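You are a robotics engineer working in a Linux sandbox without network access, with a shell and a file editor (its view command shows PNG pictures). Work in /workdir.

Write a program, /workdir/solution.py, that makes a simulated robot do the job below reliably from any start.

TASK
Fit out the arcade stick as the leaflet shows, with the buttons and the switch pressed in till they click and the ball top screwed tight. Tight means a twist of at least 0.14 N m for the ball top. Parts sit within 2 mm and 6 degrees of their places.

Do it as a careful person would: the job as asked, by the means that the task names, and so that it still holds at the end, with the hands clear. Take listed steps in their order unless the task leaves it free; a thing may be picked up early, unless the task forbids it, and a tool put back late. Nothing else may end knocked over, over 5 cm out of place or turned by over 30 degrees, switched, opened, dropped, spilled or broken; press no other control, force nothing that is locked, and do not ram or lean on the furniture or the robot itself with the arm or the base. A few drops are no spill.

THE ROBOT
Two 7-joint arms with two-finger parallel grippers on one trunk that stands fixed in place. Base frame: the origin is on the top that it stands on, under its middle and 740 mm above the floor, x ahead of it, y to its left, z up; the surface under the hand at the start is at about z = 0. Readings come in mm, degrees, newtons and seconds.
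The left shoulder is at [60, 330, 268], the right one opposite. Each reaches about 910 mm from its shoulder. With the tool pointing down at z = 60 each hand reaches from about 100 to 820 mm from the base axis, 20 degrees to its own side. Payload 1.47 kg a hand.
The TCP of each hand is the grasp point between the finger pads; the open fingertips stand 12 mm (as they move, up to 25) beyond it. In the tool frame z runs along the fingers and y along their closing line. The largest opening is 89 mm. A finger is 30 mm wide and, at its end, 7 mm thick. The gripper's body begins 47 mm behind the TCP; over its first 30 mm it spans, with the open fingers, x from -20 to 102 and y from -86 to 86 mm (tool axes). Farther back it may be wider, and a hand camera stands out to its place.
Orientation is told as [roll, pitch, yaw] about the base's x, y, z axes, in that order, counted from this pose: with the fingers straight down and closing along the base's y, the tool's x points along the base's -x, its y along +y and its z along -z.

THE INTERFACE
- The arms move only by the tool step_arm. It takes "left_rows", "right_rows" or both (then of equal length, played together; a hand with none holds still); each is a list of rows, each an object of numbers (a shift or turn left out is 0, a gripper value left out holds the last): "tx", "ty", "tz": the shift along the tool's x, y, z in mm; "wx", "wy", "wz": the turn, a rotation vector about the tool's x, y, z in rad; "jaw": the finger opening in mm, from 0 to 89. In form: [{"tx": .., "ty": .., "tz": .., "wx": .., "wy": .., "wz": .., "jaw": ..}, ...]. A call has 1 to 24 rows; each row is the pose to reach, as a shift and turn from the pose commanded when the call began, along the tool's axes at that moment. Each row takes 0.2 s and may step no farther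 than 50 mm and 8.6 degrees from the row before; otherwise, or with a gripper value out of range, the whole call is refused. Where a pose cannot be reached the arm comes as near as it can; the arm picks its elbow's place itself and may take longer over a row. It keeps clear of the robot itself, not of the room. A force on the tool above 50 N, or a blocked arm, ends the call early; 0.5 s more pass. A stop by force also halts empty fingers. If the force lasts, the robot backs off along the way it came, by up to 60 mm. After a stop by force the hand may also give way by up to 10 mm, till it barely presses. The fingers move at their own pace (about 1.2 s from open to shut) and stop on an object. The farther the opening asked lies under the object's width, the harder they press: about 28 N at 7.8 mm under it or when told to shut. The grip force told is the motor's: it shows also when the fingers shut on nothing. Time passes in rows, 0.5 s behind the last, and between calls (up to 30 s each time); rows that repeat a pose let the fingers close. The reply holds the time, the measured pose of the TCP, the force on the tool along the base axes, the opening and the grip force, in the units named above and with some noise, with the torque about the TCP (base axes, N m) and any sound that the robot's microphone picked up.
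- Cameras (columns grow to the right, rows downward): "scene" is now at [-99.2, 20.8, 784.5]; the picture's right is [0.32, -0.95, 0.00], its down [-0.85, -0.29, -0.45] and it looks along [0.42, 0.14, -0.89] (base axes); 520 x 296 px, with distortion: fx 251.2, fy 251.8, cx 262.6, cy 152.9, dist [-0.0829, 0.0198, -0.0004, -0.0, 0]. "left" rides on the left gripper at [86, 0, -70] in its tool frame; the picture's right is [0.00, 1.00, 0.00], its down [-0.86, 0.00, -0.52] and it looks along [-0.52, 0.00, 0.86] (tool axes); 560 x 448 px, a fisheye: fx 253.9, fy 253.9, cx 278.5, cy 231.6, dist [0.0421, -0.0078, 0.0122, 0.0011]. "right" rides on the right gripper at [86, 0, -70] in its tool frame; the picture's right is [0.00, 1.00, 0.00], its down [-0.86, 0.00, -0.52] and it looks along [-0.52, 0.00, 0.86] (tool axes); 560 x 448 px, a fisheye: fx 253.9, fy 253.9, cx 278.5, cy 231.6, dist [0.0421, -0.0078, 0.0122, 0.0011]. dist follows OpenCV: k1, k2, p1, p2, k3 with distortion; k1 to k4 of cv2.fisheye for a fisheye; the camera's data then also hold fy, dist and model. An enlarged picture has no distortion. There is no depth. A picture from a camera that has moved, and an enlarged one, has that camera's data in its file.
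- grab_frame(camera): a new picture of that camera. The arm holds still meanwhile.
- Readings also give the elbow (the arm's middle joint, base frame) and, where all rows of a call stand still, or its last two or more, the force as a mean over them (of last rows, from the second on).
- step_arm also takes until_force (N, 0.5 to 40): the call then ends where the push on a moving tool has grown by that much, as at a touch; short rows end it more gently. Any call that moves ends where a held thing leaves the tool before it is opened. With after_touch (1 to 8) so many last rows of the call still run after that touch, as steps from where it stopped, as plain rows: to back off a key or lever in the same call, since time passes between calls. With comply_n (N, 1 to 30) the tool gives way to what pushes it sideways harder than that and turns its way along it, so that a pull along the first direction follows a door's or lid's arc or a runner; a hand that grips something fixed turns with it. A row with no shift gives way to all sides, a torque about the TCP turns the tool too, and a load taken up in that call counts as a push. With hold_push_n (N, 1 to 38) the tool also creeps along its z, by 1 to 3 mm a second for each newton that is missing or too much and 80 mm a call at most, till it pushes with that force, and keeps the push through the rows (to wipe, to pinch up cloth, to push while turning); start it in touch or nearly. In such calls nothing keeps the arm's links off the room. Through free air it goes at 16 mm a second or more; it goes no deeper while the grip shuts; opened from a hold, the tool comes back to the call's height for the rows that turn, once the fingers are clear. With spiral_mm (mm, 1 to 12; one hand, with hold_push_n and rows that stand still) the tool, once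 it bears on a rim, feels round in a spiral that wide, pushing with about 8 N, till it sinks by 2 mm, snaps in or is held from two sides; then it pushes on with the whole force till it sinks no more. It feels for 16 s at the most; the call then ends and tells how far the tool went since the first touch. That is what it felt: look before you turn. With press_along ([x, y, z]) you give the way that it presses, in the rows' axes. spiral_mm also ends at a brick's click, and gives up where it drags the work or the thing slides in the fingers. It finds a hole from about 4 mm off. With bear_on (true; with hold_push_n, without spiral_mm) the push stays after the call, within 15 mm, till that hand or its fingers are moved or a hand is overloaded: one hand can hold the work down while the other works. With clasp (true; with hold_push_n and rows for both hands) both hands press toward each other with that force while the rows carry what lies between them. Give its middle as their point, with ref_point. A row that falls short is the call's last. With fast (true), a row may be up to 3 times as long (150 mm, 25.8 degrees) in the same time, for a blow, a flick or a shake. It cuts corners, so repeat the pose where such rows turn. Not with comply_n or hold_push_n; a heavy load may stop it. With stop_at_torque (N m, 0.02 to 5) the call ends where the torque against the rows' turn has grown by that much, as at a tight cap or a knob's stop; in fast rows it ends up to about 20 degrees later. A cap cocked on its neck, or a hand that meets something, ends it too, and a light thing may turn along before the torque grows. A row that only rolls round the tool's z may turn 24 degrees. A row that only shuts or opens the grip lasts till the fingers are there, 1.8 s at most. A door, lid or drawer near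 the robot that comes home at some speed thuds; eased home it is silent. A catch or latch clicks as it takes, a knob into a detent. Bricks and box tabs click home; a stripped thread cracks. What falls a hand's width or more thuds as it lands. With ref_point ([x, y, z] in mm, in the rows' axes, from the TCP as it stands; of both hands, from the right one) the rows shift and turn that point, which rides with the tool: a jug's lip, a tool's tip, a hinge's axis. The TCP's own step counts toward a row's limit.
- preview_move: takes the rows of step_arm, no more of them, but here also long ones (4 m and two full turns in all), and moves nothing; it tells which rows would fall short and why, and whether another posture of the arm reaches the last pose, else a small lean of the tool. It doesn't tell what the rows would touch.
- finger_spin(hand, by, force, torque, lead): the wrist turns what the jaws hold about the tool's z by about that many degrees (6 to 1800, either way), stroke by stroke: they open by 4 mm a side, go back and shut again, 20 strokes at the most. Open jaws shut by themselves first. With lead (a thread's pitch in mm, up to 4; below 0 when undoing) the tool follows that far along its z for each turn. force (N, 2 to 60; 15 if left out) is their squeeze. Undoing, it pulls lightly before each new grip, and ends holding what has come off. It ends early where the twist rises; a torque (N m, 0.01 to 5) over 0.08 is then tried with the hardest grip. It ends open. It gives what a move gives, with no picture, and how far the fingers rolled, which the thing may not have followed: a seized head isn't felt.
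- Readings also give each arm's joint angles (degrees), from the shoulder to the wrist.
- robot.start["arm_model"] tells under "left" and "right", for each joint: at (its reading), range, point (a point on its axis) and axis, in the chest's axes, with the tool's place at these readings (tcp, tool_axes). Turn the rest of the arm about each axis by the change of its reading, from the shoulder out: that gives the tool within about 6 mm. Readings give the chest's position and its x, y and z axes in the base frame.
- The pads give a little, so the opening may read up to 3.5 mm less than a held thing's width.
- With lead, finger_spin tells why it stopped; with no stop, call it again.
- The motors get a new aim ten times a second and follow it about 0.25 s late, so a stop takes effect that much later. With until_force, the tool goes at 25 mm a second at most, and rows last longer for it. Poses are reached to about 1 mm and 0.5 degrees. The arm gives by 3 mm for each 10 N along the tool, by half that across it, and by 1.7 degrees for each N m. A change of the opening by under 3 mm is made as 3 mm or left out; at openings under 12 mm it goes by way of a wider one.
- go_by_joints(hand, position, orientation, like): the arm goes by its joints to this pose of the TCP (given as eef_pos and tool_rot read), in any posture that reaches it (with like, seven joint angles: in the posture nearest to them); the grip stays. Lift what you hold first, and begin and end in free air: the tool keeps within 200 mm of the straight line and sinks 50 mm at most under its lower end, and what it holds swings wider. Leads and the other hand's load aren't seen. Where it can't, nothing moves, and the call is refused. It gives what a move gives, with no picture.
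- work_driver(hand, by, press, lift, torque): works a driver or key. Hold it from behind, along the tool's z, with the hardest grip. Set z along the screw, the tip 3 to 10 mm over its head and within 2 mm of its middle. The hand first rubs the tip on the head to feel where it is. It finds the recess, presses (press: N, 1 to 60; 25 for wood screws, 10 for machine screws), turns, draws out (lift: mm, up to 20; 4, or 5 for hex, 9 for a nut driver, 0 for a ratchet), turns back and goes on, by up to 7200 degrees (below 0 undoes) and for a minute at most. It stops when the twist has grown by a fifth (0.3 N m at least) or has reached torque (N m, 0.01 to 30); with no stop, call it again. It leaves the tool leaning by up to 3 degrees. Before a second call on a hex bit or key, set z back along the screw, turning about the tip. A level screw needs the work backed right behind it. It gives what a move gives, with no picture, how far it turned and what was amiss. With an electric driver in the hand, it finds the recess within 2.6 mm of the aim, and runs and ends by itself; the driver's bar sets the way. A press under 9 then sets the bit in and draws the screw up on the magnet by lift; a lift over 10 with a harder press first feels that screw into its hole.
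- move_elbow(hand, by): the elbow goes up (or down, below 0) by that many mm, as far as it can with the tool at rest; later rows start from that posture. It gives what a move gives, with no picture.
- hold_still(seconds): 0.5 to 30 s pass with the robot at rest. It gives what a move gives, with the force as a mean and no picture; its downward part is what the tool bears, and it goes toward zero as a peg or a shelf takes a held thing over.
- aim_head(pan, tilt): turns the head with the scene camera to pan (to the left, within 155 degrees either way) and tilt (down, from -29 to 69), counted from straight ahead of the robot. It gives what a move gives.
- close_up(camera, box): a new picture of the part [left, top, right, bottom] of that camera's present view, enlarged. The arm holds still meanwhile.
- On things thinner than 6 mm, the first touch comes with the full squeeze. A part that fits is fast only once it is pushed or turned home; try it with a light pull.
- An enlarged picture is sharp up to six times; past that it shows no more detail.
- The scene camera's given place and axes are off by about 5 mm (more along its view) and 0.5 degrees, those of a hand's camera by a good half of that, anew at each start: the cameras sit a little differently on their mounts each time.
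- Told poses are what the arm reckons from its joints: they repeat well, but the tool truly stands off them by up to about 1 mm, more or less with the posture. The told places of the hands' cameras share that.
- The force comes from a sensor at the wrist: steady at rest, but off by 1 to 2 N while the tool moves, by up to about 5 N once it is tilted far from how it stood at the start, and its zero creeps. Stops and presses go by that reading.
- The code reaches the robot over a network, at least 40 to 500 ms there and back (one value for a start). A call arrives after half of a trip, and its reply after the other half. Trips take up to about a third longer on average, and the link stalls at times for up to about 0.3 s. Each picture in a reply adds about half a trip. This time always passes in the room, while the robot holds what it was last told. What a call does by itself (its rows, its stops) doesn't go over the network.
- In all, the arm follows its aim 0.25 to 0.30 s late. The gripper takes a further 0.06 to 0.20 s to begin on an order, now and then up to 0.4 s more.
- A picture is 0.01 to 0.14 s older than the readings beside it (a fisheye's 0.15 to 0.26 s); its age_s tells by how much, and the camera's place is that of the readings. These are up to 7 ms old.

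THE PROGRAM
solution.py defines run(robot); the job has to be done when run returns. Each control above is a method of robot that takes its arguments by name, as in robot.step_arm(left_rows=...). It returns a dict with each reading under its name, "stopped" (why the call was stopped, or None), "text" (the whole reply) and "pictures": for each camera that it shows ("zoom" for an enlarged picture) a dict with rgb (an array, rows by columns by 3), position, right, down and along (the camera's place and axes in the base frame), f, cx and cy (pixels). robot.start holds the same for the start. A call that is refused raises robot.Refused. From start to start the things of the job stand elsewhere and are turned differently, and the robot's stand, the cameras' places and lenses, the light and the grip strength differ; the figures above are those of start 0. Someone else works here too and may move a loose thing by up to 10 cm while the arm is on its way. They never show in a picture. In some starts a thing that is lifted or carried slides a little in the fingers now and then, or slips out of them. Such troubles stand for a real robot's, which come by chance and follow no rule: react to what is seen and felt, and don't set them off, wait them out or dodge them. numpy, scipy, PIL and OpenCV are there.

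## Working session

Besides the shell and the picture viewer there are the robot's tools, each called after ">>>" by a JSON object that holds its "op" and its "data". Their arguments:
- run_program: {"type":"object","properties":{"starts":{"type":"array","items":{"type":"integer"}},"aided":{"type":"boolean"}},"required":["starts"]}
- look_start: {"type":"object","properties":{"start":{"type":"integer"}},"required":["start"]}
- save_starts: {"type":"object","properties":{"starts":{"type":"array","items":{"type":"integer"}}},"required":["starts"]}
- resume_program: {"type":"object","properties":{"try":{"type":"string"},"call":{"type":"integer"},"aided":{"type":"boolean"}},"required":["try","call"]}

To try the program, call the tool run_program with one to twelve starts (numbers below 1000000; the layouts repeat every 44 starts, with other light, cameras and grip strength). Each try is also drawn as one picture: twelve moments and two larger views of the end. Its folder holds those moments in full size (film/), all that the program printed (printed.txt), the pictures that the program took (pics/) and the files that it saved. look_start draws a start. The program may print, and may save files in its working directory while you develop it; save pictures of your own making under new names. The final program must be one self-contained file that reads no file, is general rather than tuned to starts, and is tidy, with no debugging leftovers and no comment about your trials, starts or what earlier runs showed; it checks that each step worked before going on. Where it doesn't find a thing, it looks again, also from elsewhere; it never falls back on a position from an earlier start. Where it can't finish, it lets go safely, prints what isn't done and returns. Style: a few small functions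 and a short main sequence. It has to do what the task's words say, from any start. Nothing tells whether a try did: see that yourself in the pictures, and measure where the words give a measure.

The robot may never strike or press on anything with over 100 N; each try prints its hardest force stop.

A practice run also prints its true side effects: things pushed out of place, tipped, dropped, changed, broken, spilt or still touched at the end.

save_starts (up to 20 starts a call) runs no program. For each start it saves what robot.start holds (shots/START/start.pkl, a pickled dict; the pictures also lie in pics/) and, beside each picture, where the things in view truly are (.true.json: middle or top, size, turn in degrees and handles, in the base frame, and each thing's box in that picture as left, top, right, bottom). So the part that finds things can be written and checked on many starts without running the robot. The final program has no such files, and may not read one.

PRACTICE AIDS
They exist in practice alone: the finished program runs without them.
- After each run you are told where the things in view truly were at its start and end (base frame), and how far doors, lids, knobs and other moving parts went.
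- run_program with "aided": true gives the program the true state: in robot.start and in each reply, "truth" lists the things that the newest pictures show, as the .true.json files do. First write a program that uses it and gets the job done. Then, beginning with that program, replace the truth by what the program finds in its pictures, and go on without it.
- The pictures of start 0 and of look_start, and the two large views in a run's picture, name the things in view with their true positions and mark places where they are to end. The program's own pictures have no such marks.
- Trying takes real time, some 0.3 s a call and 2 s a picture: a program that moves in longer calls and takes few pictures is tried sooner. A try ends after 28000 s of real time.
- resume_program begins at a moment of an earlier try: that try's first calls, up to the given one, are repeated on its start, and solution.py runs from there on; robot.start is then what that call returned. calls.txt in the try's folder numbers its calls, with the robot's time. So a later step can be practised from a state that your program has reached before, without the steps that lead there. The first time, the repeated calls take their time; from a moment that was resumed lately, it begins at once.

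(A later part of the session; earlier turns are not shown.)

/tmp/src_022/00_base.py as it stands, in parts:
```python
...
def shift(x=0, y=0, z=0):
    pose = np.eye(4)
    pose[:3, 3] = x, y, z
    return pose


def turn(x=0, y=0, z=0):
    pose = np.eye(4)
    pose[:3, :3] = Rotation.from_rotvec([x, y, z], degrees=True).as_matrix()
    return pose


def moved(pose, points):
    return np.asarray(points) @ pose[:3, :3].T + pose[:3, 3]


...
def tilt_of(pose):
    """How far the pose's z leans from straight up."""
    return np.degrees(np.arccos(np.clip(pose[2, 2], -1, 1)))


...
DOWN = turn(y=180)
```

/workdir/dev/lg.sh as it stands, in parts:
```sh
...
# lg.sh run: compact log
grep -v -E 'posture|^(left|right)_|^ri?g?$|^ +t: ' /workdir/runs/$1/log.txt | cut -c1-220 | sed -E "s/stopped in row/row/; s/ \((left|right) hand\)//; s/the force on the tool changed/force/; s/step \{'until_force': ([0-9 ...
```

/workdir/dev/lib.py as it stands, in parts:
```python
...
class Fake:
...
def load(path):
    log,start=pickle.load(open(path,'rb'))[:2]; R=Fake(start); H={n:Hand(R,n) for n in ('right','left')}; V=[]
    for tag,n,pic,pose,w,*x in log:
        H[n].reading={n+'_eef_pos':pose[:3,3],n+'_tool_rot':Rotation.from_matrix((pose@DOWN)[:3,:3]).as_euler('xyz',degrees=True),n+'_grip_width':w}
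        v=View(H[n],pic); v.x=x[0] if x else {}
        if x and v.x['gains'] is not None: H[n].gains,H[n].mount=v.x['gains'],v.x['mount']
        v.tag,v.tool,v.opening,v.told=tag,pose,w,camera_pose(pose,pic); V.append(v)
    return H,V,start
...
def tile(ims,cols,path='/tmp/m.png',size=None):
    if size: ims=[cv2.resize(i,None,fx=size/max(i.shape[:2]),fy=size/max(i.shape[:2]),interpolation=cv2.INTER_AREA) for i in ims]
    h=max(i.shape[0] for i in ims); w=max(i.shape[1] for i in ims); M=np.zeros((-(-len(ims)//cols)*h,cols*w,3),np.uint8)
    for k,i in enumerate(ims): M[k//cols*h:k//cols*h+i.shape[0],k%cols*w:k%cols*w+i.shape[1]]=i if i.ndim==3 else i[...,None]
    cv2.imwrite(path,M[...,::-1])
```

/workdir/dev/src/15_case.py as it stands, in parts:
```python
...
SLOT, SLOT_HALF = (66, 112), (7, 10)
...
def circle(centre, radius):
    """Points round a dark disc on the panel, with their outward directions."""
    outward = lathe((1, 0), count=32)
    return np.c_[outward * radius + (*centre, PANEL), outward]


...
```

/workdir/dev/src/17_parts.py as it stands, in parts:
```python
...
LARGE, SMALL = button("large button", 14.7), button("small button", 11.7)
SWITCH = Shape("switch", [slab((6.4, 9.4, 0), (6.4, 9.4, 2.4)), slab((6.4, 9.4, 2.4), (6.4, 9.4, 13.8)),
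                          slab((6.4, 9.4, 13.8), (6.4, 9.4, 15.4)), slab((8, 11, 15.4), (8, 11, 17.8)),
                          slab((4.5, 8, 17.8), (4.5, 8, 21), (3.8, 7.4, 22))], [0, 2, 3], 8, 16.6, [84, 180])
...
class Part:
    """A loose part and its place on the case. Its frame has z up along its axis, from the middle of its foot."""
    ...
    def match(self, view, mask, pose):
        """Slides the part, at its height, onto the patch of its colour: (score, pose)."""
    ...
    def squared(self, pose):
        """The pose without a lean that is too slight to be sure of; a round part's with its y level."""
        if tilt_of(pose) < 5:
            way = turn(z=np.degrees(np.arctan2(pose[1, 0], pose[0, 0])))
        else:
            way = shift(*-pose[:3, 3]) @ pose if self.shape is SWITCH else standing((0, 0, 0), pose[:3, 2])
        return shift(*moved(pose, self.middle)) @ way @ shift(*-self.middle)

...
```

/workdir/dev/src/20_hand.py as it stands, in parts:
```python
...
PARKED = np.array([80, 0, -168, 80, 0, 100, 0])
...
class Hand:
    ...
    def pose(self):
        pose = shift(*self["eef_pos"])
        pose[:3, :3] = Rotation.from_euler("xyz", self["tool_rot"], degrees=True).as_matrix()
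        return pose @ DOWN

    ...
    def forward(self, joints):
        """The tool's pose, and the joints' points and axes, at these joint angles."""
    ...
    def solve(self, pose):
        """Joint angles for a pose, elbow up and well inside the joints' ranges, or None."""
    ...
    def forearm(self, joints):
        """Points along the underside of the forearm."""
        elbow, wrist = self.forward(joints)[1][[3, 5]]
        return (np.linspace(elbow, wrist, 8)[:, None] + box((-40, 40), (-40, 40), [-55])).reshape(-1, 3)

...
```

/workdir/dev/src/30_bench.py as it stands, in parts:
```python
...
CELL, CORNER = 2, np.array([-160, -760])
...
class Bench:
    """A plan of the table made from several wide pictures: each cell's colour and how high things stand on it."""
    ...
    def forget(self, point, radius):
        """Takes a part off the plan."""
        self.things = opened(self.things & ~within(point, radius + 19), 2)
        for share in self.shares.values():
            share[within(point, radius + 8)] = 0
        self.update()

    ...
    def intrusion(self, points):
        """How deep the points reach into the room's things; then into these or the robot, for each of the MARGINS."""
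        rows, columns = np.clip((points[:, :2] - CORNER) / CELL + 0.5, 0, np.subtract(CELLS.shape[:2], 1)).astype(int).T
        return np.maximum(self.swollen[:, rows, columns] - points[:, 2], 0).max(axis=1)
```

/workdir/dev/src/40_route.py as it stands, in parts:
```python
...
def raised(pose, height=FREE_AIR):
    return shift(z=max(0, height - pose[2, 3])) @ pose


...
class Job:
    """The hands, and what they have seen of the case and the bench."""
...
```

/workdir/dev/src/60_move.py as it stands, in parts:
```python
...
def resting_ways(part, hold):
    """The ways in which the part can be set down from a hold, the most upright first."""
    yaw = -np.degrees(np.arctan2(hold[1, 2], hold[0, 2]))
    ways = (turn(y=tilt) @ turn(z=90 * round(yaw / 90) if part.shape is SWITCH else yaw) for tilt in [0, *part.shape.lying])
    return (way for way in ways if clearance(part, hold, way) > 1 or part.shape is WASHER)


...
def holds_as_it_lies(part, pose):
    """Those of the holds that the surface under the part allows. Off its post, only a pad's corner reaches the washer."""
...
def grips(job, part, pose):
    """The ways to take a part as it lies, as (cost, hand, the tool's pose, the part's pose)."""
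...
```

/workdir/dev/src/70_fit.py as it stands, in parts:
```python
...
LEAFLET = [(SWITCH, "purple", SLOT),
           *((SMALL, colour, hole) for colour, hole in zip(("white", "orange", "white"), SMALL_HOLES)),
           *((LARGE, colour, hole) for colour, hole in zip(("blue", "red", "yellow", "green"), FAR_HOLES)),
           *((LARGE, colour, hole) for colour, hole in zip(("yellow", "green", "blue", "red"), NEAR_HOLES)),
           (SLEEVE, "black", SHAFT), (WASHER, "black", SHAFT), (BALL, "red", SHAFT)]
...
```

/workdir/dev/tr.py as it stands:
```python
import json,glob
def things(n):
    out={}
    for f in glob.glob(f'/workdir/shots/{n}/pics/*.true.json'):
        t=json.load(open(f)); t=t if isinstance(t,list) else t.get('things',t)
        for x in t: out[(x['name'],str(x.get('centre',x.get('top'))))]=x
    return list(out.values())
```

```bash
cd /workdir && cat > dev/blk.py <<'EOF'
# blk.py RUN_DIR firstcall [maxlines]: condensed log of one part
import sys,re
L=open(f'/workdir/runs/{sys.argv[1]}/log.txt').read().split('\n')
i=next(i for i,l in enumerate(L) if l.startswith('==') and f'call {sys.argv[2]} ' in l)
j=next((k for k in range(i+1,len(L)) if L[k].startswith('==')),len(L))
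out=[]
for l in L[i:j]:
    l=re.sub(' +',' ',l).strip().replace('[ ','[').replace(' ]',']').replace('. ',' ').replace('.]',']')
    if re.match(r'\d+ (step|go_b)',l) and 'stopped' not in l and 'thud' not in l: continue
    if l.startswith(('posture','case')) and 'moved 0' in l or l.startswith('posture'): continue
    l=l.replace('the force on the tool changed','F').replace("'until_force'",'uf').replace('merit the ','m ').replace(' button','')
    out.append(l[:130])
print(' | '.join(out[:int(sys.argv[3]) if len(sys.argv)>3 else 45]))
EOF
python dev/blk.py 031_start6 70; echo; python dev/blk.py 031_start6 701; echo; python dev/blk.py 031_start6 1284 20; echo; python dev/blk.py 031_start11 70 25; echo; python dev/blk.py 031_start11 215 25
```

```text
== the purple switch call 70 t=103 | m purple switch 0.89 | inspect 74 [32 -192 2] left [22.8 -194.2 8.2] t84.9 | confirm 79 [22.8 -195.1 5.5] t90.0 moved [-0 -1 -2.7] err [-0.4 -1.1 -2.5] tilt 84 | picked 83 left hold [-20.9 -0.1 34.7] t145.2 lean 55 w 22.1 | ! DROP 84 [56.5 -191.5 347.3] | 85 step {} [55.4 -191.9 347.1] F [-0.1 0 0.2] w 36.1 thud, thud | ! 86 set_down it slipped out of the fingers | m purple switch 0.00 | inspect 96 [55.2 -191 0] None | survey 139 [238.5 119.7 0] t0.0 | m purple switch 0.30 | inspect 145 [160 634 2] None | m purple switch 0.00 | inspect 148 [242 636 2] None | survey 191 [238.5 120.8 0] t0.0 | m purple switch 0.27 | inspect 196 [158 634 2] None | m purple switch 0.00 | inspect 199 [238 640 2] None | ! GAVE UP 199 it is nowhere to be seen

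== the green large call 701 t=1169 | m green large 0.91 | inspect 705 [38 -102 2] right [41.4 -99 0] t0.9 | confirm 710 [42.2 -100.2 1.4] t4.8 moved [1 -1.3 1.4] err [-0.3 -0.1 0.8] tilt 0 | picked 714 right hold [10.4 0 38.8] t150.0 lean 30 w 32.9 | 718 step {uf: 2.5} [464.2 -290.3 39.8] F [0.1 0 0.2] w 32.9 stopped in row 8 (right hand): F | m green large 0.98 | inspect 724 [464 -280 0] right [464.6 -280.1 -0.1] t0.4 | confirm 729 [464.2 -280.1 0.1] t0.5 moved [-0.3 0 0.2] err [0.3 -0.1 -0.4] tilt 0 | picked 733 right hold [0.4 -0 41.7] t179.8 lean 0 w 32.9 | ! DROP 734 [426.2 -170.7 155.8] | 735 step {} [425.4 -171.2 155.8] F [0.3 -0.1 0] w 46.5 thud | ! 736 bring_to_place it slipped out of the fingers | m green large 0.00 | inspect 740 [425.4 -171.2 0] None | survey 783 [238.3 120.5 0] t0.0 | m green large 0.85 | inspect 793 [410 -238 2] right [411.9 -237.8 27.9] t179.3 | confirm 798 [411.3 -238.1 27] t179.1 moved [-0.6 -0.3 -0.9] err [0.1 -0 -0.5] tilt 180 | picked 802 right hold [0.1 -0.1 -0.4] t0.4 lean 1 w 32.4 | 805 step {uf: 2.5} [464.2 -232.3 27.5] F [0.7 -0.1 0.4] w 32.4 stopped in row 9 (right hand): F | m green large 0.87 | inspect 811 [464 -232 0] right [464.4 -232 27.2] t179.3 | confirm 816 [464.4 -232.2 27] t178.8 moved [0 -0.3 -0.2] err [0.5 0.5 -0.5] tilt 180 | picked 820 right hold [0.1 -0.2 -0] t0.2 lean 1 w 32.9 | 823 step {uf: 2.5} [463.6 -231.4 27.4] F [0.2 -0.1 -0.2] w 32.9 stopped in row 8 (right hand): F | m green large 0.93 | inspect 829 [464 -232 0] right [463 -231 27.4] t179.3 | confirm 834 [463.5 -231.3 27.4] t178.6 moved [0.4 -0.3 0] err [0.2 0.9 -0.1] tilt 180 | picked 838 right hold [-0.2 -0.1 -0.8] t0.2 lean 2 w 32.9 | 841 step {uf: 2.5} [463.9 -231.7 28.3] F [0.5 0.1 -0.1] w 32.9 stopped in row 8 (right hand): F | m green large 0.85 |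 inspect 847 [464 -232 0] right [464.2 -232 27.2] t179.4 | confirm 852 [463.9 -232.3 26.7] t179.3 moved [-0.3 -0.2 -0.4] err [0.8 -0.2 -0.8] tilt 179 | picked 856 right hold [-0.1 0.4 -0.3] t0.3 lean 1 w 32.9 | 859 step {uf: 2.5} [464.1 -231.8 27.1] F [0.3 -0.2 0.1] w 32.9 stopped in row 9 (right hand): F | m green large 0.90 | inspect 865 [464 -232 0] right [464.6 -230.5 27.5] t179.4 | confirm 870 [464.7 -230.8 27.2] t179.6 moved [0.2 -0.3 -0.3] err [0.8 0.1 -0.3] tilt 180 | picked 874 right hold [0.1 0 -0.7] t0.4 lean 1 w 32.9 | 877 step {uf: 2.5} [464.2 -231.9 27.8] F [0 -0.2 0] w 32.9 stopped in row 9 (right hand): F | m green large 0.91 | inspect 883 [464 -232 0] right [464.7 -232.6 27.7] t179.2 | confirm 888 [464.6 -232.2 27.1] t179.2 moved [-0.1 0.4 -0.6] err [0.5 -0.1 -0.4] tilt 180 | picked 892 right hold [0.1 0.4 -0.5] t0.2 lean 1 w 32.4

== the blue large call 1284 t=2246 | m blue large 0.92 | inspect 1293 [392 408 2] left [393.6 409 0.6] t0.4 | confirm 1298 [393.4 409 0.3] t0.6 moved [-0.2 0.1 -0.3] err [0.3 -0.1 -0.2] tilt 0 | picked 1302 left hold [0 -0.2 42.1] t179.9 lean 0 w 32.9 | ! DROP 1304 [246.5 57.2 154.4] | ! 1306 bring_to_place it slipped out of the fingers | 1308 step {} [283 -9.8 185] F [1.1 -0.9 0.4] w 69.7 thud, thud | m blue large 0.00 | inspect 1310 [248.4 50.8 55] None | survey 1356 [238 120.7 0] t0.0 | survey 1402 [237.8 120.7 0] t0.0 | ! GAVE UP 1402 it is nowhere to be seen

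== the purple switch call 70 t=104 | m purple switch 0.69 | m purple switch 0.82 | inspect 77 [158 142 2] left [153.4 139.3 9.5] t84.9 | confirm 82 [151.7 138.7 7.7] t85.0 moved [-1.7 -0.6 -1.8] err [-0.3 0 0.7] tilt 84 | picked 86 left hold [-25.2 0.2 24.5] t119.9 lean 25 w 22.0 | 90 step {uf: 2.5} [598.4 445.6 36.4] F [-0.1 0 0.7] w 22.0 stopped in row 7 (left hand): F | m purple switch 0.87 | inspect 96 [608 440 0] left [615.7 435.2 9.6] t82.9 | confirm 101 [616.4 435.1 8.9] t83.5 moved [0.7 -0.1 -0.7] err [-1.1 1.4 2.1] tilt 84 | picked 105 left hold [-19.7 0 34.2] t145.3 lean 49 w 22.0 | ! DROP 106 [576.6 447.9 152.6] | 107 step {} [580.8 453.6 153.6] F [0 0 0.3] w 36.0 thud | ! 108 set_down it slipped out of the fingers | m purple switch 0.00 | inspect 112 [580.8 453.6 0] None | survey 156 [339.5 120.4 0] t0.0 | m purple switch 0.30 | inspect 161 [258 634 2] None | survey 204 [339.6 120.1 0] t0.0 | m purple switch 0.24 | inspect 209 [258 634 2] None | m purple switch 0.00 | inspect 212 [340 636 2] None | m purple switch 0.36

== the white small call 215 t=332 | m white small 0.98 | inspect 222 [228 -226 2] right [230 -224.8 1.5] t0.1 | confirm 232 [230.2 -225.2 1.1] t0.3 moved [0.2 -0.4 -0.4] err [0.2 -0.1 0.6] tilt 0 | picked 236 left hold [0 -0.2 42.4] t179.9 lean 0 w 26.6 | ! DROP 237 [373.3 -48.3 163.3] | 238 step {} [374 -50.5 163.4] F [-0.1 0 0.4] w 40.3 thud | ! 239 bring_to_place it slipped out of the fingers | m white small 0.97 | inspect 243 [374 -50.5 0] left [362.5 -44.8 13.4] t85.1 | ! 243 pick_up no hand gets there | m white small 0.95 | inspect 246 [349.1 -43.1 0] left [361 -44.5 13.3] t84.5 | ! 246 pick_up no hand gets there | m white small 0.97 | inspect 249 [347.7 -42.7 0] left [362.2 -44.7 13.3] t85.1 | ! 249 pick_up no hand gets there | m white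 small 0.93 | inspect 252 [348.9 -42.9 0] left [361.6 -45.6 14.2] t85.5 | ! 252 pick_up no hand gets there | m white small 0.95 | inspect 255 [348.3 -43.7 0] left [361 -44.3 13.2] t84.5 | ! 255 pick_up no hand gets there | m white small 0.97 | inspect 258 [347.7 -42.4 0] left [362.3 -44.8 13.4] t85.1
```

```bash
cd /workdir && python dev/blk.py 031_start11 395 26; echo; python dev/blk.py 031_start11 939 22; echo; python dev/blk.py 031_start11 1448 16; echo; python dev/blk.py 031_start14 214 30; echo; python dev/blk.py 031_start14 1013 30; echo; python dev/blk.py 031_start16 70 24; echo; python dev/blk.py 031_start16 587 26;  echo; python dev/blk.py 031_start16 963 36;
```

```text
== the blue large call 395 t=655 | m blue large 0.98 | inspect 399 [124 -44 2] right [126.2 -42.7 0.1] t0.2 | confirm 404 [126.4 -42.7 0.4] t0.1 moved [0.2 -0 0.3] err [0.4 0.2 -0.1] tilt 0 | picked 408 right hold [0.1 -0 42.1] t179.7 lean 0 w 32.8 | ! DROP 409 [317.8 107.8 164] | ! 411 bring_to_place it slipped out of the fingers | m blue large 0.00 | inspect 415 [314 104 55] None | survey 458 [340.5 119.5 0] t0.0 | m blue large 0.87 | inspect 462 [302 168 57] left [303.5 167.5 82.4] t178.6 | confirm 467 [303.5 167.6 82.4] t179.0 moved [0 0.1 0] err [-0.7 -0.3 -0.1] tilt 180 | picked 471 left hold [0 0.5 -0.5] t0.2 lean 1 w 32.8 | 474 step {uf: 2.5} [512.7 462.4 28.5] F [0.4 -0.3 1.1] w 32.8 stopped in row 8 (left hand): F | m blue large 0.93 | inspect 480 [512 464 0] left [511.4 462.5 27.4] t179.4 | confirm 485 [511.6 462.8 27] t179.8 moved [0.3 0.3 -0.5] err [-0.4 -0.2 -0.5] tilt 180 | picked 489 left hold [-0.2 -0.2 -0.3] t0.4 lean 1 w 32.4 | 492 step {uf: 2.5} [512.1 463.9 30.3] F [0.2 -0.4 0.9] w 32.4 stopped in row 5 (left hand): F | m blue large 0.91 | inspect 498 [512 464 0] left [511.8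 463.7 28.2] t179.2 | confirm 503 [512.1 463.7 27.9] t179.6 moved [0.3 -0.1 -0.4] err [-0.9 0.6 0.4] tilt 180 | picked 507 left hold [-0.2 0.3 -1.7] t0.2 lean 1 w 32.8 | 510 step {uf: 2.5} [511.8 463.9 29.8] F [0.4 -0.3 1] w 32.8 stopped in row 8 (left hand): F | m blue large 0.92

== the green large call 939 t=1628 | m green large 0.92 | inspect 943 [476 48 2] right [478.1 47.5 -1.4] t1.8 | confirm 948 [476.3 47.5 0.4] t0.2 moved [-1.3 -0 1.8] err [0.3 -0.5 -0.1] tilt 0 | picked 952 right hold [0.1 -0.1 41.7] t179.8 lean 0 w 32.8 | ! DROP 953 [342.9 77.8 155.6] | ! 955 bring_to_place it slipped out of the fingers | m green large 0.31 | inspect 959 [338.6 71.5 55] None | survey 1002 [339.7 120.2 0] t0.0 | m green large 0.91 | inspect 1006 [136 104 2] left [138.8 103.5 27.1] t179.2 | confirm 1011 [138.8 103.5 27.2] t179.5 moved [-0 0.1 0.1] err [-0.3 -0.4 -0.3] tilt 180 | picked 1015 left hold [0 0.2 -0.9] t0.1 lean 1 w 32.4 | 1020 step {uf: 2.5} [609 439.7 28.5] F [0.2 -0.2 1.8] w 32.4 stopped in row 9 (left hand): F | m green large 0.88 | inspect 1026 [608 440 0] left [608.6 439.8 27.9] t179.3 | confirm 1031 [608.4 439.7 27.7] t179.2 moved [-0.2 -0.1 -0.2] err [0.3 0.6 0.2] tilt 180 | picked 1035 left hold [-0 -0.1 -0.9] t0.2 lean 1 w 32.4 | 1038 step {uf: 2.5} [608.1 440.2 29] F [0.2 -0.1 1.5] w 32.4 stopped in row 8 (left hand): F | m green large 0.93 | inspect 1046 [608 440 0] left [608.1 439.5 27.1] t177.6

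== the red large call 1448 t=2540 | m red large 0.73 | m red ball 0.87 | inspect 1453 [400 454 2] None | m red large 0.00 | inspect 1456 [340 636 2] None | survey 1499 [340 120.2 0] t0.0 | m red large 0.81 | m red ball 1.00 | inspect 1503 [400 454 2] None | m red large 0.00 | inspect 1506 [338 638 2] None | m red large 0.00 | inspect 1510 [766 468 2] None | survey 1555 [340.2 119.6 0] t0.0 | m red large 0.83

== the orange small call 214 t=441 | m orange small 0.98 | inspect 219 [440 238 2] left [440.1 235.5 4] t0.3 | confirm 224 [440.1 235.5 4] t0.3 moved [0.1 0.1 0] err [0.1 0.5 -0.5] tilt 0 | picked 228 left hold [0 0.1 42.5] t179.9 lean 0 w 26.4 | ! DROP 229 [448.7 89.8 159] | ! 231 bring_to_place it slipped out of the fingers | m orange small 0.00 | inspect 236 [444.6 97.4 0] None | survey 281 [340.9 20.7 0] t0.0 | m orange small 0.90 | inspect 284 [496 100 2] left [497.1 98.5 25.6] t177.5 | ! 284 pick_up no hand gets there | m orange small 0.83 | inspect 287 [497.6 98.7 2] left [496.6 96.6 24.8] t175.2 | ! 287 pick_up no hand gets there | m orange small 0.88 | inspect 292 [497.2 95.6 2] left [495.8 99.5 24.9] t175.1 | ! 292 pick_up no hand gets there | m orange small 0.94 | inspect 297 [495.9 100.7 2] left [496.6 98.1 27.1] t177.3 | ! 297 pick_up no hand gets there | m orange small 0.74 | m orange small 0.83 | inspect 305 [496 97.8 2] left [496.2 97.2 25.8] t178.0 | ! 305 pick_up no hand gets there | m orange small 0.92 | inspect 310 [496.2 96.7 2] left [496.5 97.7 27.8] t177.2 | ! 310 pick_up no hand gets there | m orange small 0.90

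== the red large call 1013 t=1888 | m red large 0.85 | m red ball 0.95 | inspect 1020 [554 282 2] None | m red large 0.93 | m red ball 0.53 | inspect 1027 [308 -180 2] right [307.4 -178.5 4.3] t0.1 | confirm 1032 [308.5 -178 4.3] t0.4 moved [1.2 0.5 0] err [-0.5 -0.1 -0.2] tilt 0 | picked 1036 right hold [0.1 0.2 42] t179.6 lean 0 w 32.8 | ! DROP 1037 [314.3 -134.5 156.3] | ! 1039 bring_to_place it slipped out of the fingers | m red large 0.60 | m red ball 0.53 | m red large 0.52 | m red ball 0.51 | m red large 0.37 | inspect 1049 [321.7 -135.1 0] None | survey 1092 [339.6 20.9 0] t0.0 | m red large 0.85 | m red ball 0.99 | inspect 1097 [554 282 2] None | m red large 0.62 | m red ball 0.67 | m red large 0.52 | m red ball 0.44 | m red large 0.43 | m red ball 0.29 | inspect 1109 [314 -152 2] None | m red large 0.00 | inspect 1115 [340 540 2] None

== the purple switch call 70 t=104 | m purple switch 0.81 | inspect 78 [232 -364 2] right [240.7 -357.9 6.8] t83.9 | confirm 83 [242.9 -356.2 8.5] t85.2 moved [2.1 1.7 1.7] err [2.1 2 1.4] tilt 84 | picked 87 right hold [-25.7 -0.1 15.1] t74.7 lean 20 w 22.0 | 90 step {uf: 2.5} [340.8 21.4 90.3] F [0.4 0 -0.1] w 22.0 stopped in row 7 (right hand): F | m purple switch 0.81 | inspect 96 [340.2 20.1 55] right [340.3 11.1 61.9] t83.6 | confirm 101 [340.3 11.1 61.9] t85.7 moved [-0.1 0 0] err [0.2 0.1 -0.2] tilt 84 | picked 105 right hold [-22.1 -0.1 30.6] t135.1 lean 41 w 22.0 | ! DROP 106 [301.4 23.5 135.8] | ! 108 set_down it slipped out of the fingers | m purple switch 0.78 | inspect 113 [301.4 24.6 55] right [290.7 34.1 60.4] t83.3 | ! 113 pick_up no hand gets there | m purple switch 0.80 | inspect 116 [290 45 55] right [292.1 34.5 62.4] t82.8 | ! 116 pick_up no hand gets there | m purple switch 0.84 | inspect 126 [291.4 45.4 55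] left [291.1 32.4 63.2] t84.3 | ! 126 pick_up no hand gets there | m purple switch 0.60 | m purple switch 0.74 | inspect 132 [290.5 43.3 55] left [291.2 34.1 61] t83.5

== the red large call 587 t=987 | m red large 0.97 | m red ball 0.63 | inspect 591 [126 -32 2] left [129.4 -32.1 0.7] t0.3 | confirm 596 [129.7 -33.2 0.6] t2.5 moved [0.4 -1 -0.1] err [-0.5 0.3 0] tilt 0 | picked 600 left hold [0 -0.7 41.9] t179.8 lean 0 w 32.5 | ! DROP 601 [191.2 -57 158.3] | ! 603 bring_to_place it slipped out of the fingers | m red large 0.00 | inspect 607 [191.2 -57 0] None | survey 652 [289.7 -29.3 0] t0.0 | m red large 0.96 | m red ball 0.54 | inspect 655 [70 -32 2] left [87.6 -34.7 15.8] t84.7 | ! 655 pick_up no hand gets there | m red large 0.96 | m red ball 0.39 | inspect 658 [74.4 -32.1 2] left [87.6 -35.6 15.4] t84.7 | ! 658 pick_up no hand gets there | m red large 0.90 | m red ball 0.22 | inspect 661 [74.4 -32.8 2] left [86.6 -35.4 15.1] t84.6 | ! 661 pick_up no hand gets there | m red large 0.96 | m red ball 0.17 | inspect 664 [73.4 -32.8 2] left [87.7 -36.4 16.6] t85.1

== the black sleeve call 963 t=1606 | m black sleeve 0.99 | m black washer 0.92 | inspect 967 [252 166 2] right [226.8 165.8 8.7] t91.2 | confirm 972 [259 166.5 10.1] t89.9 moved [1.2 -0.7 2] err [-0.5 -0.1 0.1] tilt 90 | picked 976 right hold [22 0 32.5] t90.4 lean 0 w 11.6 | ! DROP 977 [493.5 -169.2 291.7] | 978 step {} [502.5 -168.3 291.3] F [1 0.1 0.2] w 25.6 thud | ! 979 set_down it slipped out of the fingers | m black sleeve 0.75 | m black washer 0.23 | m black sleeve 0.36 | inspect 986 [502.5 -168.3 0] None | survey 1030 [289.8 -29.8 0] t0.0 | m black sleeve 0.67 | m black washer 0.23 | m black sleeve 0.98 | m black washer 0.11 | inspect 1043 [410 -182 2] right [391.4 -167.2 5] t89.0 | confirm 1048 [390.8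 -168.5 6.3] t89.7 moved [-0.6 -1.3 1.3] err [-0 -0.1 0.4] tilt 90 | 1050 step {uf: 6} [409.8 -182.5 31.9] F [0.8 -0.2 1.4] w 24.0 stopped in row 1 (right hand): F | ! 1050 pick_up the fingers do not get round it | m black sleeve 0.98 | m black washer 0.13 | inspect 1055 [403.5 -177 2] right [390.8 -168.4 6.6] t88.7 | 1062 step {uf: 6} [416.6 -188.3 32.2] F [1.1 -0.2 1.4] w 24.4 stopped in row 1 (right hand): F | ! 1063 pick_up it is not in the fingers | 1064 step {} [415.9 -188.4 121.5] F [0.6 -0.4 -0.3] w 0.0 stopped in row 3 (right hand): the held thing left the tool; | m black sleeve 0.72 | m black washer 0.08 | m black sleeve 0.97 | m black washer 0.19 | inspect 1072 [418.7 -186.7 0] right [390.2 -167.4 5.2] t91.0 | 1079 step {uf: 6} [416.3 -188.2 32] F [1.2 0 1.7] w 24.8 stopped in row 1 (right hand): F | ! 1079 pick_up the fingers do not get round it | m black sleeve 0.56
```

```bash
cd /workdir && cat dev/t_spots.py; cat dev/lib.py | head -40; cat > /tmp/a.py <<'EOF'
import glob
exec(''.join(open(f).read() for f in sorted(glob.glob('/workdir/dev/src/*.py'))))
for shape in (LARGE, SMALL, SWITCH):
    p = Part(shape, 'red', SLOT)
    for tilt in [0, *shape.lying]:
        way = turn(y=tilt); pose = shift(z=-moved(way, p.points)[:,2].min()) @ way
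        hs = sorted(holds_as_it_lies(p, pose), key=lambda e: e[0]); seen = []
        for c, h in hs:
            key = (round(c/25)*25, round(180-tilt_of(h)), round(180-tilt_of(pose@h)), round(tilt_of(next(resting_ways(p, h), turn(y=1)))))
            if key not in seen: seen.append(key)
        print(shape.name, tilt, len(hs), '(cost, slant, lean, next)', seen[:7])
EOF
python /tmp/a.py
```

```text
exec(open('/workdir/dev/t_rec.py').read().split("if __name__")[0])
def bench_of(path):
    H,V,s=load(path); S=V[:6]+V[10:16]; c=Case(); c.pose=V[20].x['case']
    return H,V,c,Bench(S,c,list(H.values())),S
if __name__=='__main__':
  for path in sorted(p for a in sys.argv[1:] for p in glob.glob(f'runs/{a}*/views.pkl')):
    n=int(path.split('start')[1].split('/')[0]); H,V,c,b,S=bench_of(path); T=things(n); out=[]
    for sh,col,cnt in [(SWITCH,'purple',1),(SMALL,'white',2),(SMALL,'orange',1)]+[(LARGE,c_,2) for c_ in ('blue','red','yellow','green')]+[(SLEEVE,'black',1),(WASHER,'black',1),(BALL,'red',1)]:
        if col=='black': c.openings={SHAFT:0}
        sp=b.spots(col,sh.patch); P=[np.array(t['centre']) for t in T if 'centre' in t and SH.get(t['name'][:5]) is sh]
        r=[i for i,s in enumerate(sp) if min([norm((s-p)[:2]) for p in P]+[99])<16]
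        out.append(f'{col[:2]}{sh.name[:2]}{r[:cnt]}'+'*'*sum(s[2]>40 for s in sp[:5]))
    print(n,*out)
import warnings; warnings.simplefilter("ignore")
import glob,pickle,sys,json,time
sys.path.insert(0,'/workdir/dev')
from tr import things
exec(''.join(open(f).read() for f in sorted(glob.glob('/workdir/dev/src/*.py'))),globals())
np.set_printoptions(precision=2,suppress=True,linewidth=170)
class Fake:
    Refused=KeyError
    def __init__(s,start): s.start=start
def load(path):
    log,start=pickle.load(open(path,'rb'))[:2]; R=Fake(start); H={n:Hand(R,n) for n in ('right','left')}; V=[]
    for tag,n,pic,pose,w,*x in log:
        H[n].reading={n+'_eef_pos':pose[:3,3],n+'_tool_rot':Rotation.from_matrix((pose@DOWN)[:3,:3]).as_euler('xyz',degrees=True),n+'_grip_width':w}
        v=View(H[n],pic); v.x=x[0] if x else {}
        if x and v.x['gains'] is not None: H[n].gains,H[n].mount=v.x['gains'],v.x['mount']
        v.tag,v.tool,v.opening,v.told=tag,pose,w,camera_pose(pose,pic); V.append(v)
    return H,V,start
def start_views(n):
    start=pickle.load(open(f'/workdir/shots/{n}/start.pkl','rb')); R=Fake(start); H={k:Hand(R,k) for k in ('right','left')}
    return H,[View(H[k],start['pictures'][k]) for k in H]
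def tile(ims,cols,path='/tmp/m.png',size=None):
    if size: ims=[cv2.resize(i,None,fx=size/max(i.shape[:2]),fy=size/max(i.shape[:2]),interpolation=cv2.INTER_AREA) for i in ims]
    h=max(i.shape[0] for i in ims); w=max(i.shape[1] for i in ims); M=np.zeros((-(-len(ims)//cols)*h,cols*w,3),np.uint8)
    for k,i in enumerate(ims): M[k//cols*h:k//cols*h+i.shape[0],k%cols*w:k%cols*w+i.shape[1]]=i if i.ndim==3 else i[...,None]
    cv2.imwrite(path,M[...,::-1])
large button 0 1464 (cost, slant, lean, next) [(0, 0, 0, 0), (25, 0, 0, 0), (50, 0, 0, 0), (425, 15, 15, 0), (425, 30, 30, 0), (425, 35, 35, 0), (450, 15, 15, 0)]
large button 85 236 (cost, slant, lean, next) [(425, 60, 25, 0), (425, 60, 29, 0), (450, 45, 40, 0), (450, 60, 25, 0), (450, 35, 50, 0), (450, 30, 55, 0), (475, 45, 40, 0)]
large button 180 288 (cost, slant, lean, next) [(1300, 180, 0, 180), (1325, 180, 0, 180), (1350, 180, 0, 180), (1375, 150, 30, 180), (1400, 125, 55, 180)]
small button 0 1464 (cost, slant, lean, next) [(0, 0, 0, 0), (25, 0, 0, 0), (50, 0, 0, 0), (425, 15, 15, 0), (425, 30, 30, 0), (425, 35, 35, 0), (450, 15, 15, 0)]
small button 85 208 (cost, slant, lean, next) [(425, 60, 25, 0), (450, 60, 25, 0), (475, 45, 40, 0), (475, 35, 50, 0), (475, 45, 42, 0), (475, 30, 55, 0), (475, 35, 51, 0)]
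small button 180 288 (cost, slant, lean, next) [(1300, 180, 0, 180), (1325, 180, 0, 180), (1350, 180, 0, 180), (1375, 150, 30, 180), (1400, 125, 55, 180)]
switch 0 264 (cost, slant, lean, next) [(0, 0, 0, 0), (25, 0, 0, 0), (50, 0, 0, 0), (425, 15, 15, 0), (425, 30, 30, 0), (425, 35, 35, 0), (450, 15, 15, 0)]
switch 84 72 (cost, slant, lean, next) [(450, 45, 39, 0), (475, 35, 49, 0), (500, 30, 54, 0), (825, 90, 6, 84), (825, 75, 9, 84), (850, 90, 6, 84), (850, 75, 9, 84)]
switch 180 52 (cost, slant, lean, next) [(1300, 180, 0, 180), (1325, 180, 0, 180), (1350, 180, 0, 180), (1350, 150, 30, 180), (1375, 150, 30, 180)]
```

```bash
cd /workdir && cat > dev/t_grip.py <<'EOF'
exec(open('/workdir/dev/lib.py').read())
import re, collections
def state(run, call):
    """job, part and its last recognised pose at a call"""
    path = f'/workdir/runs/{run}/views.pkl'
    log, start, poses = pickle.load(open(path, 'rb')); H, V, _ = load(path)
    ends = [int(m) for m in re.findall(r'^survey (\d+)', open(f'/workdir/runs/{run}/log.txt').read(), re.M) if int(m) <= call]
    wide = [v for v in V if v.tag[1] <= ends[-1]]
    S = wide[-12:] if len(ends) > 1 else V[:6]+V[10:16]
    k = max(i for i, v in enumerate(V) if v.tag[1] <= call); v = V[k]
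    job = Job(Fake(start)); job.hands = [H['right'], H['left']]; job.case.pose = v.x['case']
    job.case.openings = {p: job.case.openings[p] for p in v.x['open']}
    job.bench = Bench(S, job.case, job.hands)
    for h in job.hands:
        T = h.forward(PARKED)[0]
        h.reading = {h.name+'_eef_pos': T[:3,3], h.name+'_tool_rot': Rotation.from_matrix((T@DOWN)[:3,:3]).as_euler('xyz', degrees=True), h.name+'_grip_width': 70, h.name+'_joint angles': PARKED}
    part = next(p for p in (Part(*e) for e in LEAFLET) if str(p) == v.x['part'])
    pose = [e[3] for e in poses if e[0] <= k and e[1] == part.shape.name and e[3] is not None][-1]
    job.looks.append((pose[:3,3], v.pose[:3,3]-pose[:3,3]))
    return job, part, pose, v
def why(job, part, pose):
    c = collections.Counter(); ok = []
    for cost, hand, tool, _ in sorted(grips(job, part, pose), key=lambda e: e[0]):
        j = cost < np.inf and hand.solve(tool)
        r = 'crowd' if cost == np.inf else 'solve' if j is None else 'forearm' if job.bench.intrusion(hand.forearm(j))[0] else 'raised' if hand.solve(raised(tool)) is None else 'ok'
        c[r] += 1
        if r == 'ok' and len(ok) < 3: ok.append((round(cost), hand.name, round(180-tilt_of(tool)), round(180-tilt_of(inv(pose)@tool))))
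    return dict(c), ok
def plan(job, centre, r=130):
    i, j = ((centre[:2]-CORNER)/CELL).astype(int); n = r//CELL
    h = np.pad(job.bench.heights, n)[i:i+2*n, j:j+2*n][::-1, ::-1]
    im = cv2.applyColorMap(np.uint8(np.clip(np.sqrt(h)*20, 0, 255)), cv2.COLORMAP_TURBO)[..., ::-1].copy(); cv2.circle(im, (n, n), 7, (255, 255, 255))
    return cv2.resize(im, None, fx=2, fy=2, interpolation=cv2.INTER_NEAREST)
if __name__ == '__main__':
    ims = []
    for a in sys.argv[1:]:
        run, call = a.split(':'); job, part, pose, v = state(run, int(call)); pose = part.squared(pose); m = moved(pose, part.middle)
        job.bench.forget(m, part.shape.patch)
        print(a, part, m, 'axis', pose[:3,2], *why(job, part, pose)); ims += [plan(job, m), v.picture['rgb']]
    tile(ims, 6, size=260)
EOF
python dev/t_grip.py 031_start11:243 031_start14:284 031_start16:113 031_start16:655 031_start16:1043 031_start14:1109
```

```text
031_start11:243 the white small button [349.15 -43.07  14.53] axis [-0.99  0.13  0.09] {'crowd': 416} []
031_start14:284 the orange small button [497.57  98.74  12.08] axis [ 0.04  0.02 -1.  ] {'crowd': 512} []
031_start16:113 the purple switch [290.02  45.01  61.7 ] axis [-0.06  0.99  0.12] {'crowd': 144} []
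031_start16:655 the red large button [ 74.39 -32.05  17.03] axis [-0.98  0.2   0.09] {'crowd': 468} []
031_start16:1043 the black sleeve [ 403.47 -177.      5.32] axis [ 0.78 -0.63  0.02] {'ok': 10, 'solve': 4, 'crowd': 154} [(1101, 'right', 1, 90), (1121, 'left', 1, 90), (1164, 'right', 1, 90)]
031_start14:1109 the red large button [ 315.23 -149.15   17.51] axis [-0.34  0.94  0.08] {'ok': 6, 'solve': 2, 'crowd': 458} [(958, 'right', 4, 90), (970, 'right', 4, 90), (979, 'left', 4, 90)]
```

View /tmp/m.png

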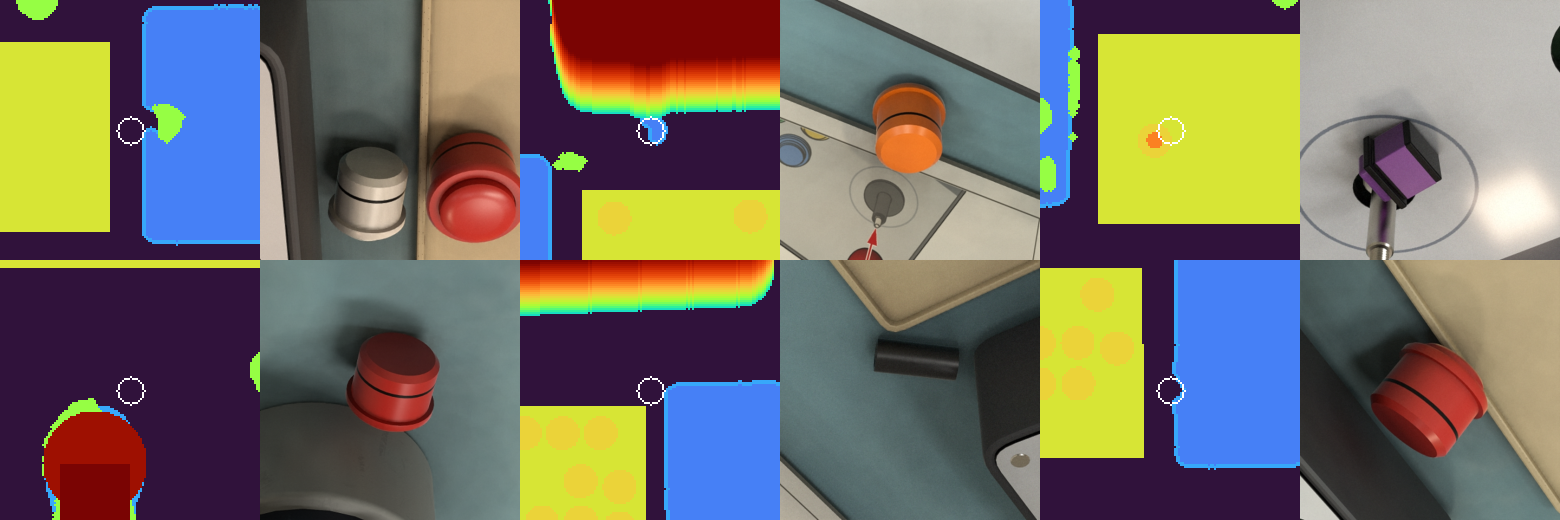

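```bash
cd /workdir && cat > dev/t_where.py <<'EOF'
# t_where.py RUN name [from to]: where the truth put things of that name, when it changes
import pickle,sys,numpy as np
log=pickle.load(open(f'/workdir/runs/{sys.argv[1]}/views.pkl','rb'))[0]; seen=set(); a,b=map(int,sys.argv[3:5] or (0,9999))
for tag,n,pic,pose,w,x in log:
    for t in x['truth']:
        k=tuple(np.round(np.array(t.get('centre',[0,0,0]))/6))
        if sys.argv[2] in t['name'] and k not in seen:
            seen.add(k)
            if a<=tag[1]<=b: print(tag[1],t['centre'],t.get('tilt'),t.get('size') if 'leaf' in t['name'] else '',end=' | ')
print()
EOF
python dev/t_where.py 031_start11 switch 100 2000; python dev/t_where.py 031_start11 large 1280 1600; python dev/t_where.py 031_start14 leaflet; python dev/t_where.py 031_start6 large 1300 1450; python dev/blk.py 031_start11 1448 60 | cut -c700-; grep -h -B3 "slipped" runs/0[012]*/log.txt | grep -v DROP | grep "left the tool\|~ swing" | cut -c1-170 | head -30
```

```text
112 [704.0, 260.0, 14.0] 84  | 

13 [612.0, -30.0, 133.0] 0 [420.0, 193.0, 265.0] | 
1310 [-513.0, 72.0, -722.0] 137  | 1318 [-482.0, 54.0, -722.0] 134  | 1423 [341.0, 532.0, 19.0] 7  | 

  ~ swing 128 left it found no way [ 79.  13.   3.  78.  -4.  93. 142.] -> [ 81.  17.   0. 107.  -4.  60. 143.] [ 153.7 -180.9  155. ]
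  ~ swing 132 left it found no way [ 46.  -3.   4. 110.  -2.  76.  72.] -> [ 81.  17.   0. 107.  -4.  60. 143.] [ 153.7 -180.9  155. ]
    133 go_b {} [512.  189.7 264.1] F [0.  0.3 0.1] w 10.0 stopped (left hand): the held thing left the tool; the comma thud
    345 step {} [406.7  97.5 102.8] F [-0.1  0.3  0.5] w 15.1 stopped in row 2 (left hand): the held thing left the tool;  
    552 go_b {} [325.6   2.8 154.8] F [0.4 0.5 0.3] w 0.0 stopped (right hand): the held thing left the tool; the comm 
  ~ swing 1342 left it found no way [   9.  -37.   -1.  155.   89.   80. -118.] -> [ 24. -30.   0. 157.  -0.  52.  70.] [329.6 208.3 154.8]
```

```bash
cd /workdir && python dev/t_where.py 031_start11 large 60 1600; grep -n "thud\|DROP\|^==" runs/031_start11/log.txt | cut -c1-125 | sed 's/  */ /g' | tr '\n' '|'; echo;  python dev/blk.py 031_start11 1448 60
```

```text
415 [304.0, 168.0, 69.0] 180  | 480 [512.0, 463.0, 14.0] 180  | 498 [513.0, 463.0, 14.0] 180  | 750 [564.0, -211.0, -724.0] 84  | 758 [559.0, -215.0, -724.0] 84  | 815 [360.0, 79.0, 124.0] 0  | 833 [360.0, 79.0, 50.0] 0  | 845 [359.0, 40.0, 126.0] 0  | 867 [360.0, 40.0, 50.0] 0  | 879 [354.0, 2.0, 127.0] 0  | 897 [354.0, 1.0, 50.0] 0  | 913 [289.0, 89.0, 69.0] 0  | 925 [305.0, 118.0, 126.0] 0  | 943 [305.0, 118.0, 50.0] 0  | 959 [139.0, 104.0, 14.0] 180  | 1026 [608.0, 439.0, 14.0] 180  | 1065 [609.0, 439.0, 14.0] 179  | 1191 [605.0, 431.0, 14.0] 180  | 
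5:== the purple switch call 70 t=104|23: ! DROP 106 [576.6 447.9 152.6]|24: 107 step {} [580.8 453.6 153.6] F [0. 0. 0.3] w 36.0 thud|41:== the white small button call 215 t=332|50: ! DROP 237 [373.3 -48.3 163.3]|51: 238 step {} [374. -50.5 163.4] F [-0.1 0. 0.4] w 40.3 thud|101:== the orange small button call 291 t=477|110: ! DROP 308 [497.4 420.5 181.4]|111: 309 step {} [499. 425.2 181.4] F [ 0.1 -0.3 0. ] w 40.3 thud|137:== the white small button call 361 t=598|156:== the blue large button call 395 t=655|164: ! DROP 409 [317.8 107.8 164. ]|306:== the red large button call 728 t=1275|316: ! DROP 744 [362.7 -43.8 158.3]|318: 748 step {} [326. -99.8 155. ] F [ 0.4 -0.3 1.2] w 69.5 thud, thud|344:== the yellow large button call 829 t=1432|362:== the green large button call 859 t=1489|381:== the yellow large button call 893 t=1553|389: ! DROP 907 [291.7 91.5 168.6]|408:== the green large button call 939 t=1628|416: ! DROP 953 [342.9 77.8 155.6]|509: 1186 go_b {} [608.2 439.7 155.3] F [ 0.5 -0.3 1.1] w 21.2 stopped (left hand): the held thing left the tool; the com|559:== the blue large button call 1281 t=2265|567: ! DROP 1295 [512.8 463.8 154.5]|568: 1296 step {} [516.9 470.6 154.7] F [ 0. -0.1 1.1] w 46.4 thud|595: 1347 go_b {} [511.7 463.8 155.3] F [0. 0.1 1.1] w 21.2 stopped (left hand): the held thing left the tool; the comma |628:== the red large button call 1448 t=2540|653:== the black sleeve call 1566 t=2700|669:== the black washer call 1595 t=2752|679: ! DROP 1609 [314.2 304.6 155.9]|680: 1610 step {} [315.7 309.3 155.8] F [0.7 0.4 1. ] w 51.5 thud|724:== the red ball call 1741 t=2992|736: ! DROP 1758 [378.1 423.4 116.5]|
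== the red large call 1448 t=2540 | m red large 0.73 | m red ball 0.87 | inspect 1453 [400 454 2] None | m red large 0.00 | inspect 1456 [340 636 2] None | survey 1499 [340 120.2 0] t0.0 | m red large 0.81 | m red ball 1.00 | inspect 1503 [400 454 2] None | m red large 0.00 | inspect 1506 [338 638 2] None | m red large 0.00 | inspect 1510 [766 468 2] None | survey 1555 [340.2 119.6 0] t0.0 | m red large 0.83 | m red ball 0.98 | inspect 1559 [400 454 2] None | m red large 0.00 | inspect 1562 [338 636 2] None | m red large 0.00 | inspect 1566 [764 468 2] None | ! GAVE UP 1566 it is nowhere to be seen
```

```bash
cd /workdir && ls runs | sed 's/_start.*//' | uniq -c | tr '\n' ' '; echo; head -c 600 runs/023_start5/calls.txt; echo; grep -l "left the tool\|slipped" runs/*/printed.txt runs/*/log.txt 2>/dev/null | grep -v "031\|024\|030" | tr '\n' ' '; for f in $(grep -l "slipped" runs/0{1,2}*/log.txt | grep -v "024"); do echo "--$f"; grep -B2 -A6 "slipped" $f | sed 's/  */ /g' | cut -c1-120 | tr '\n' '|'; echo; done | cut -c1-1100
```

```text
      1 002       1 003       1 004      12 005       1 006       1 007       1 008       1 009       1 010       1 011       1 012       1 013       1 014       3 015       1 016       4 017       1 018       2 019       4 020       4 021       8 022       5 023       4 024       1 025       1 026       1 027       1 028       2 029       4 030       6 031 
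1 2.3 s go_by_joints
2 4.6 s go_by_joints
3 6.7 s go_by_joints
4 9.0 s go_by_joints
5 10.0 s hold_still
6 10.1 s grab_frame
7 11.8 s go_by_joints
8 12.9 s hold_still
9 12.9 s grab_frame
10 15.1 s go_by_joints
11 16.2 s hold_still
12 16.2 s grab_frame
13 17.9 s go_by_joints
14 19.0 s hold_still
15 19.0 s grab_frame
16 21.4 s go_by_joints
17 22.5 s hold_still
18 22.5 s grab_frame
19 23.9 s go_by_joints
20 24.9 s hold_still
21 25.0 s grab_frame
22 29.4 s go_by_joints
23 33.6 s go_by_joints
24 34.6 s hold_still
25 34.7 s grab_frame
26 37.2 s go_by_joints
27 38.3 s hold_still
28 38.4 s grab_frame
2
runs/022_start0/printed.txt runs/022_start2/printed.txt runs/021_start9/log.txt runs/022_start0/log.txt runs/022_start2/log.txt runs/025_start11/log.txt runs/026_start11/log.txt --runs/022_start0/log.txt
 ~ swing 132 left it found no way [ 46. -3. 4. 110. -2. 76. 72.] -> [ 81. 17. 0. 107. -4. 60. 143.] [ 153.7 -180.9 155. | 133 go_b {} [512. 189.7 264.1] F [0. 0.3 0.1] w 10.0 stopped (left hand): the held thing left the tool; the comma thud| ! 133 set_down it slipped out of the fingers| merit the purple switch 0.00| inspect 137 [512. 189.7 0. ] None| posture 139 [ 80. 0. -168. 80. 0. 100. 0.] [27.8, -0.3, -115.5, 79.8, -0.4, 100.1, 0.3]|survey 181 [338.7 120.4 0. ] t0.0| merit the purple switch 0.89| inspect 185 [482. 308. 2.] left [477.5 297.3 9.5] t84.1|--| load 344 foot moved [-0. 0.1 -0.5] turn [ 0. -0. 0.] err [0.3 0.8 1.4] tilt 1| 345 step {} [406.7 97.5 102.8] F [-0.1 0.3 0.5] w 15.1 stopped in row 2 (left hand): the held thing left the tool; | ! 345 move it slipped out of the fingers| 349 step {'until_force': 4} [406.9 96.9 101.8] F [-0.5 0.1 1.7] w 0.0 stopped in row 24 (left hand): the force on the t| touch 14.5| ! 349 fasten it does not sit in its opening| merit the white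 small button 0.28| inspect 354 [406.7 97.5 55. ] None| posture 357 [ 80. 0. -168. 80. 0. 100. 0.] [54.
--runs/022_start2/log.txt
 picked 551 right hold [ 5.6 0. 45.2] t179.9 lean 0 w 12.0| 552 go_b {} [325.6 2.8 154.8] F [0.4 0.5 0.3] w 0.0 stopped (right hand): the held thing left the tool; the comm | ! 552 bring_to_place it slipped out of the fingers| merit the black sleeve 0.71| merit the black washer 0.00| merit the black sleeve 0.71| merit the black washer 0.01| merit the black sleeve 0.73| merit the black washer -0.03|
```

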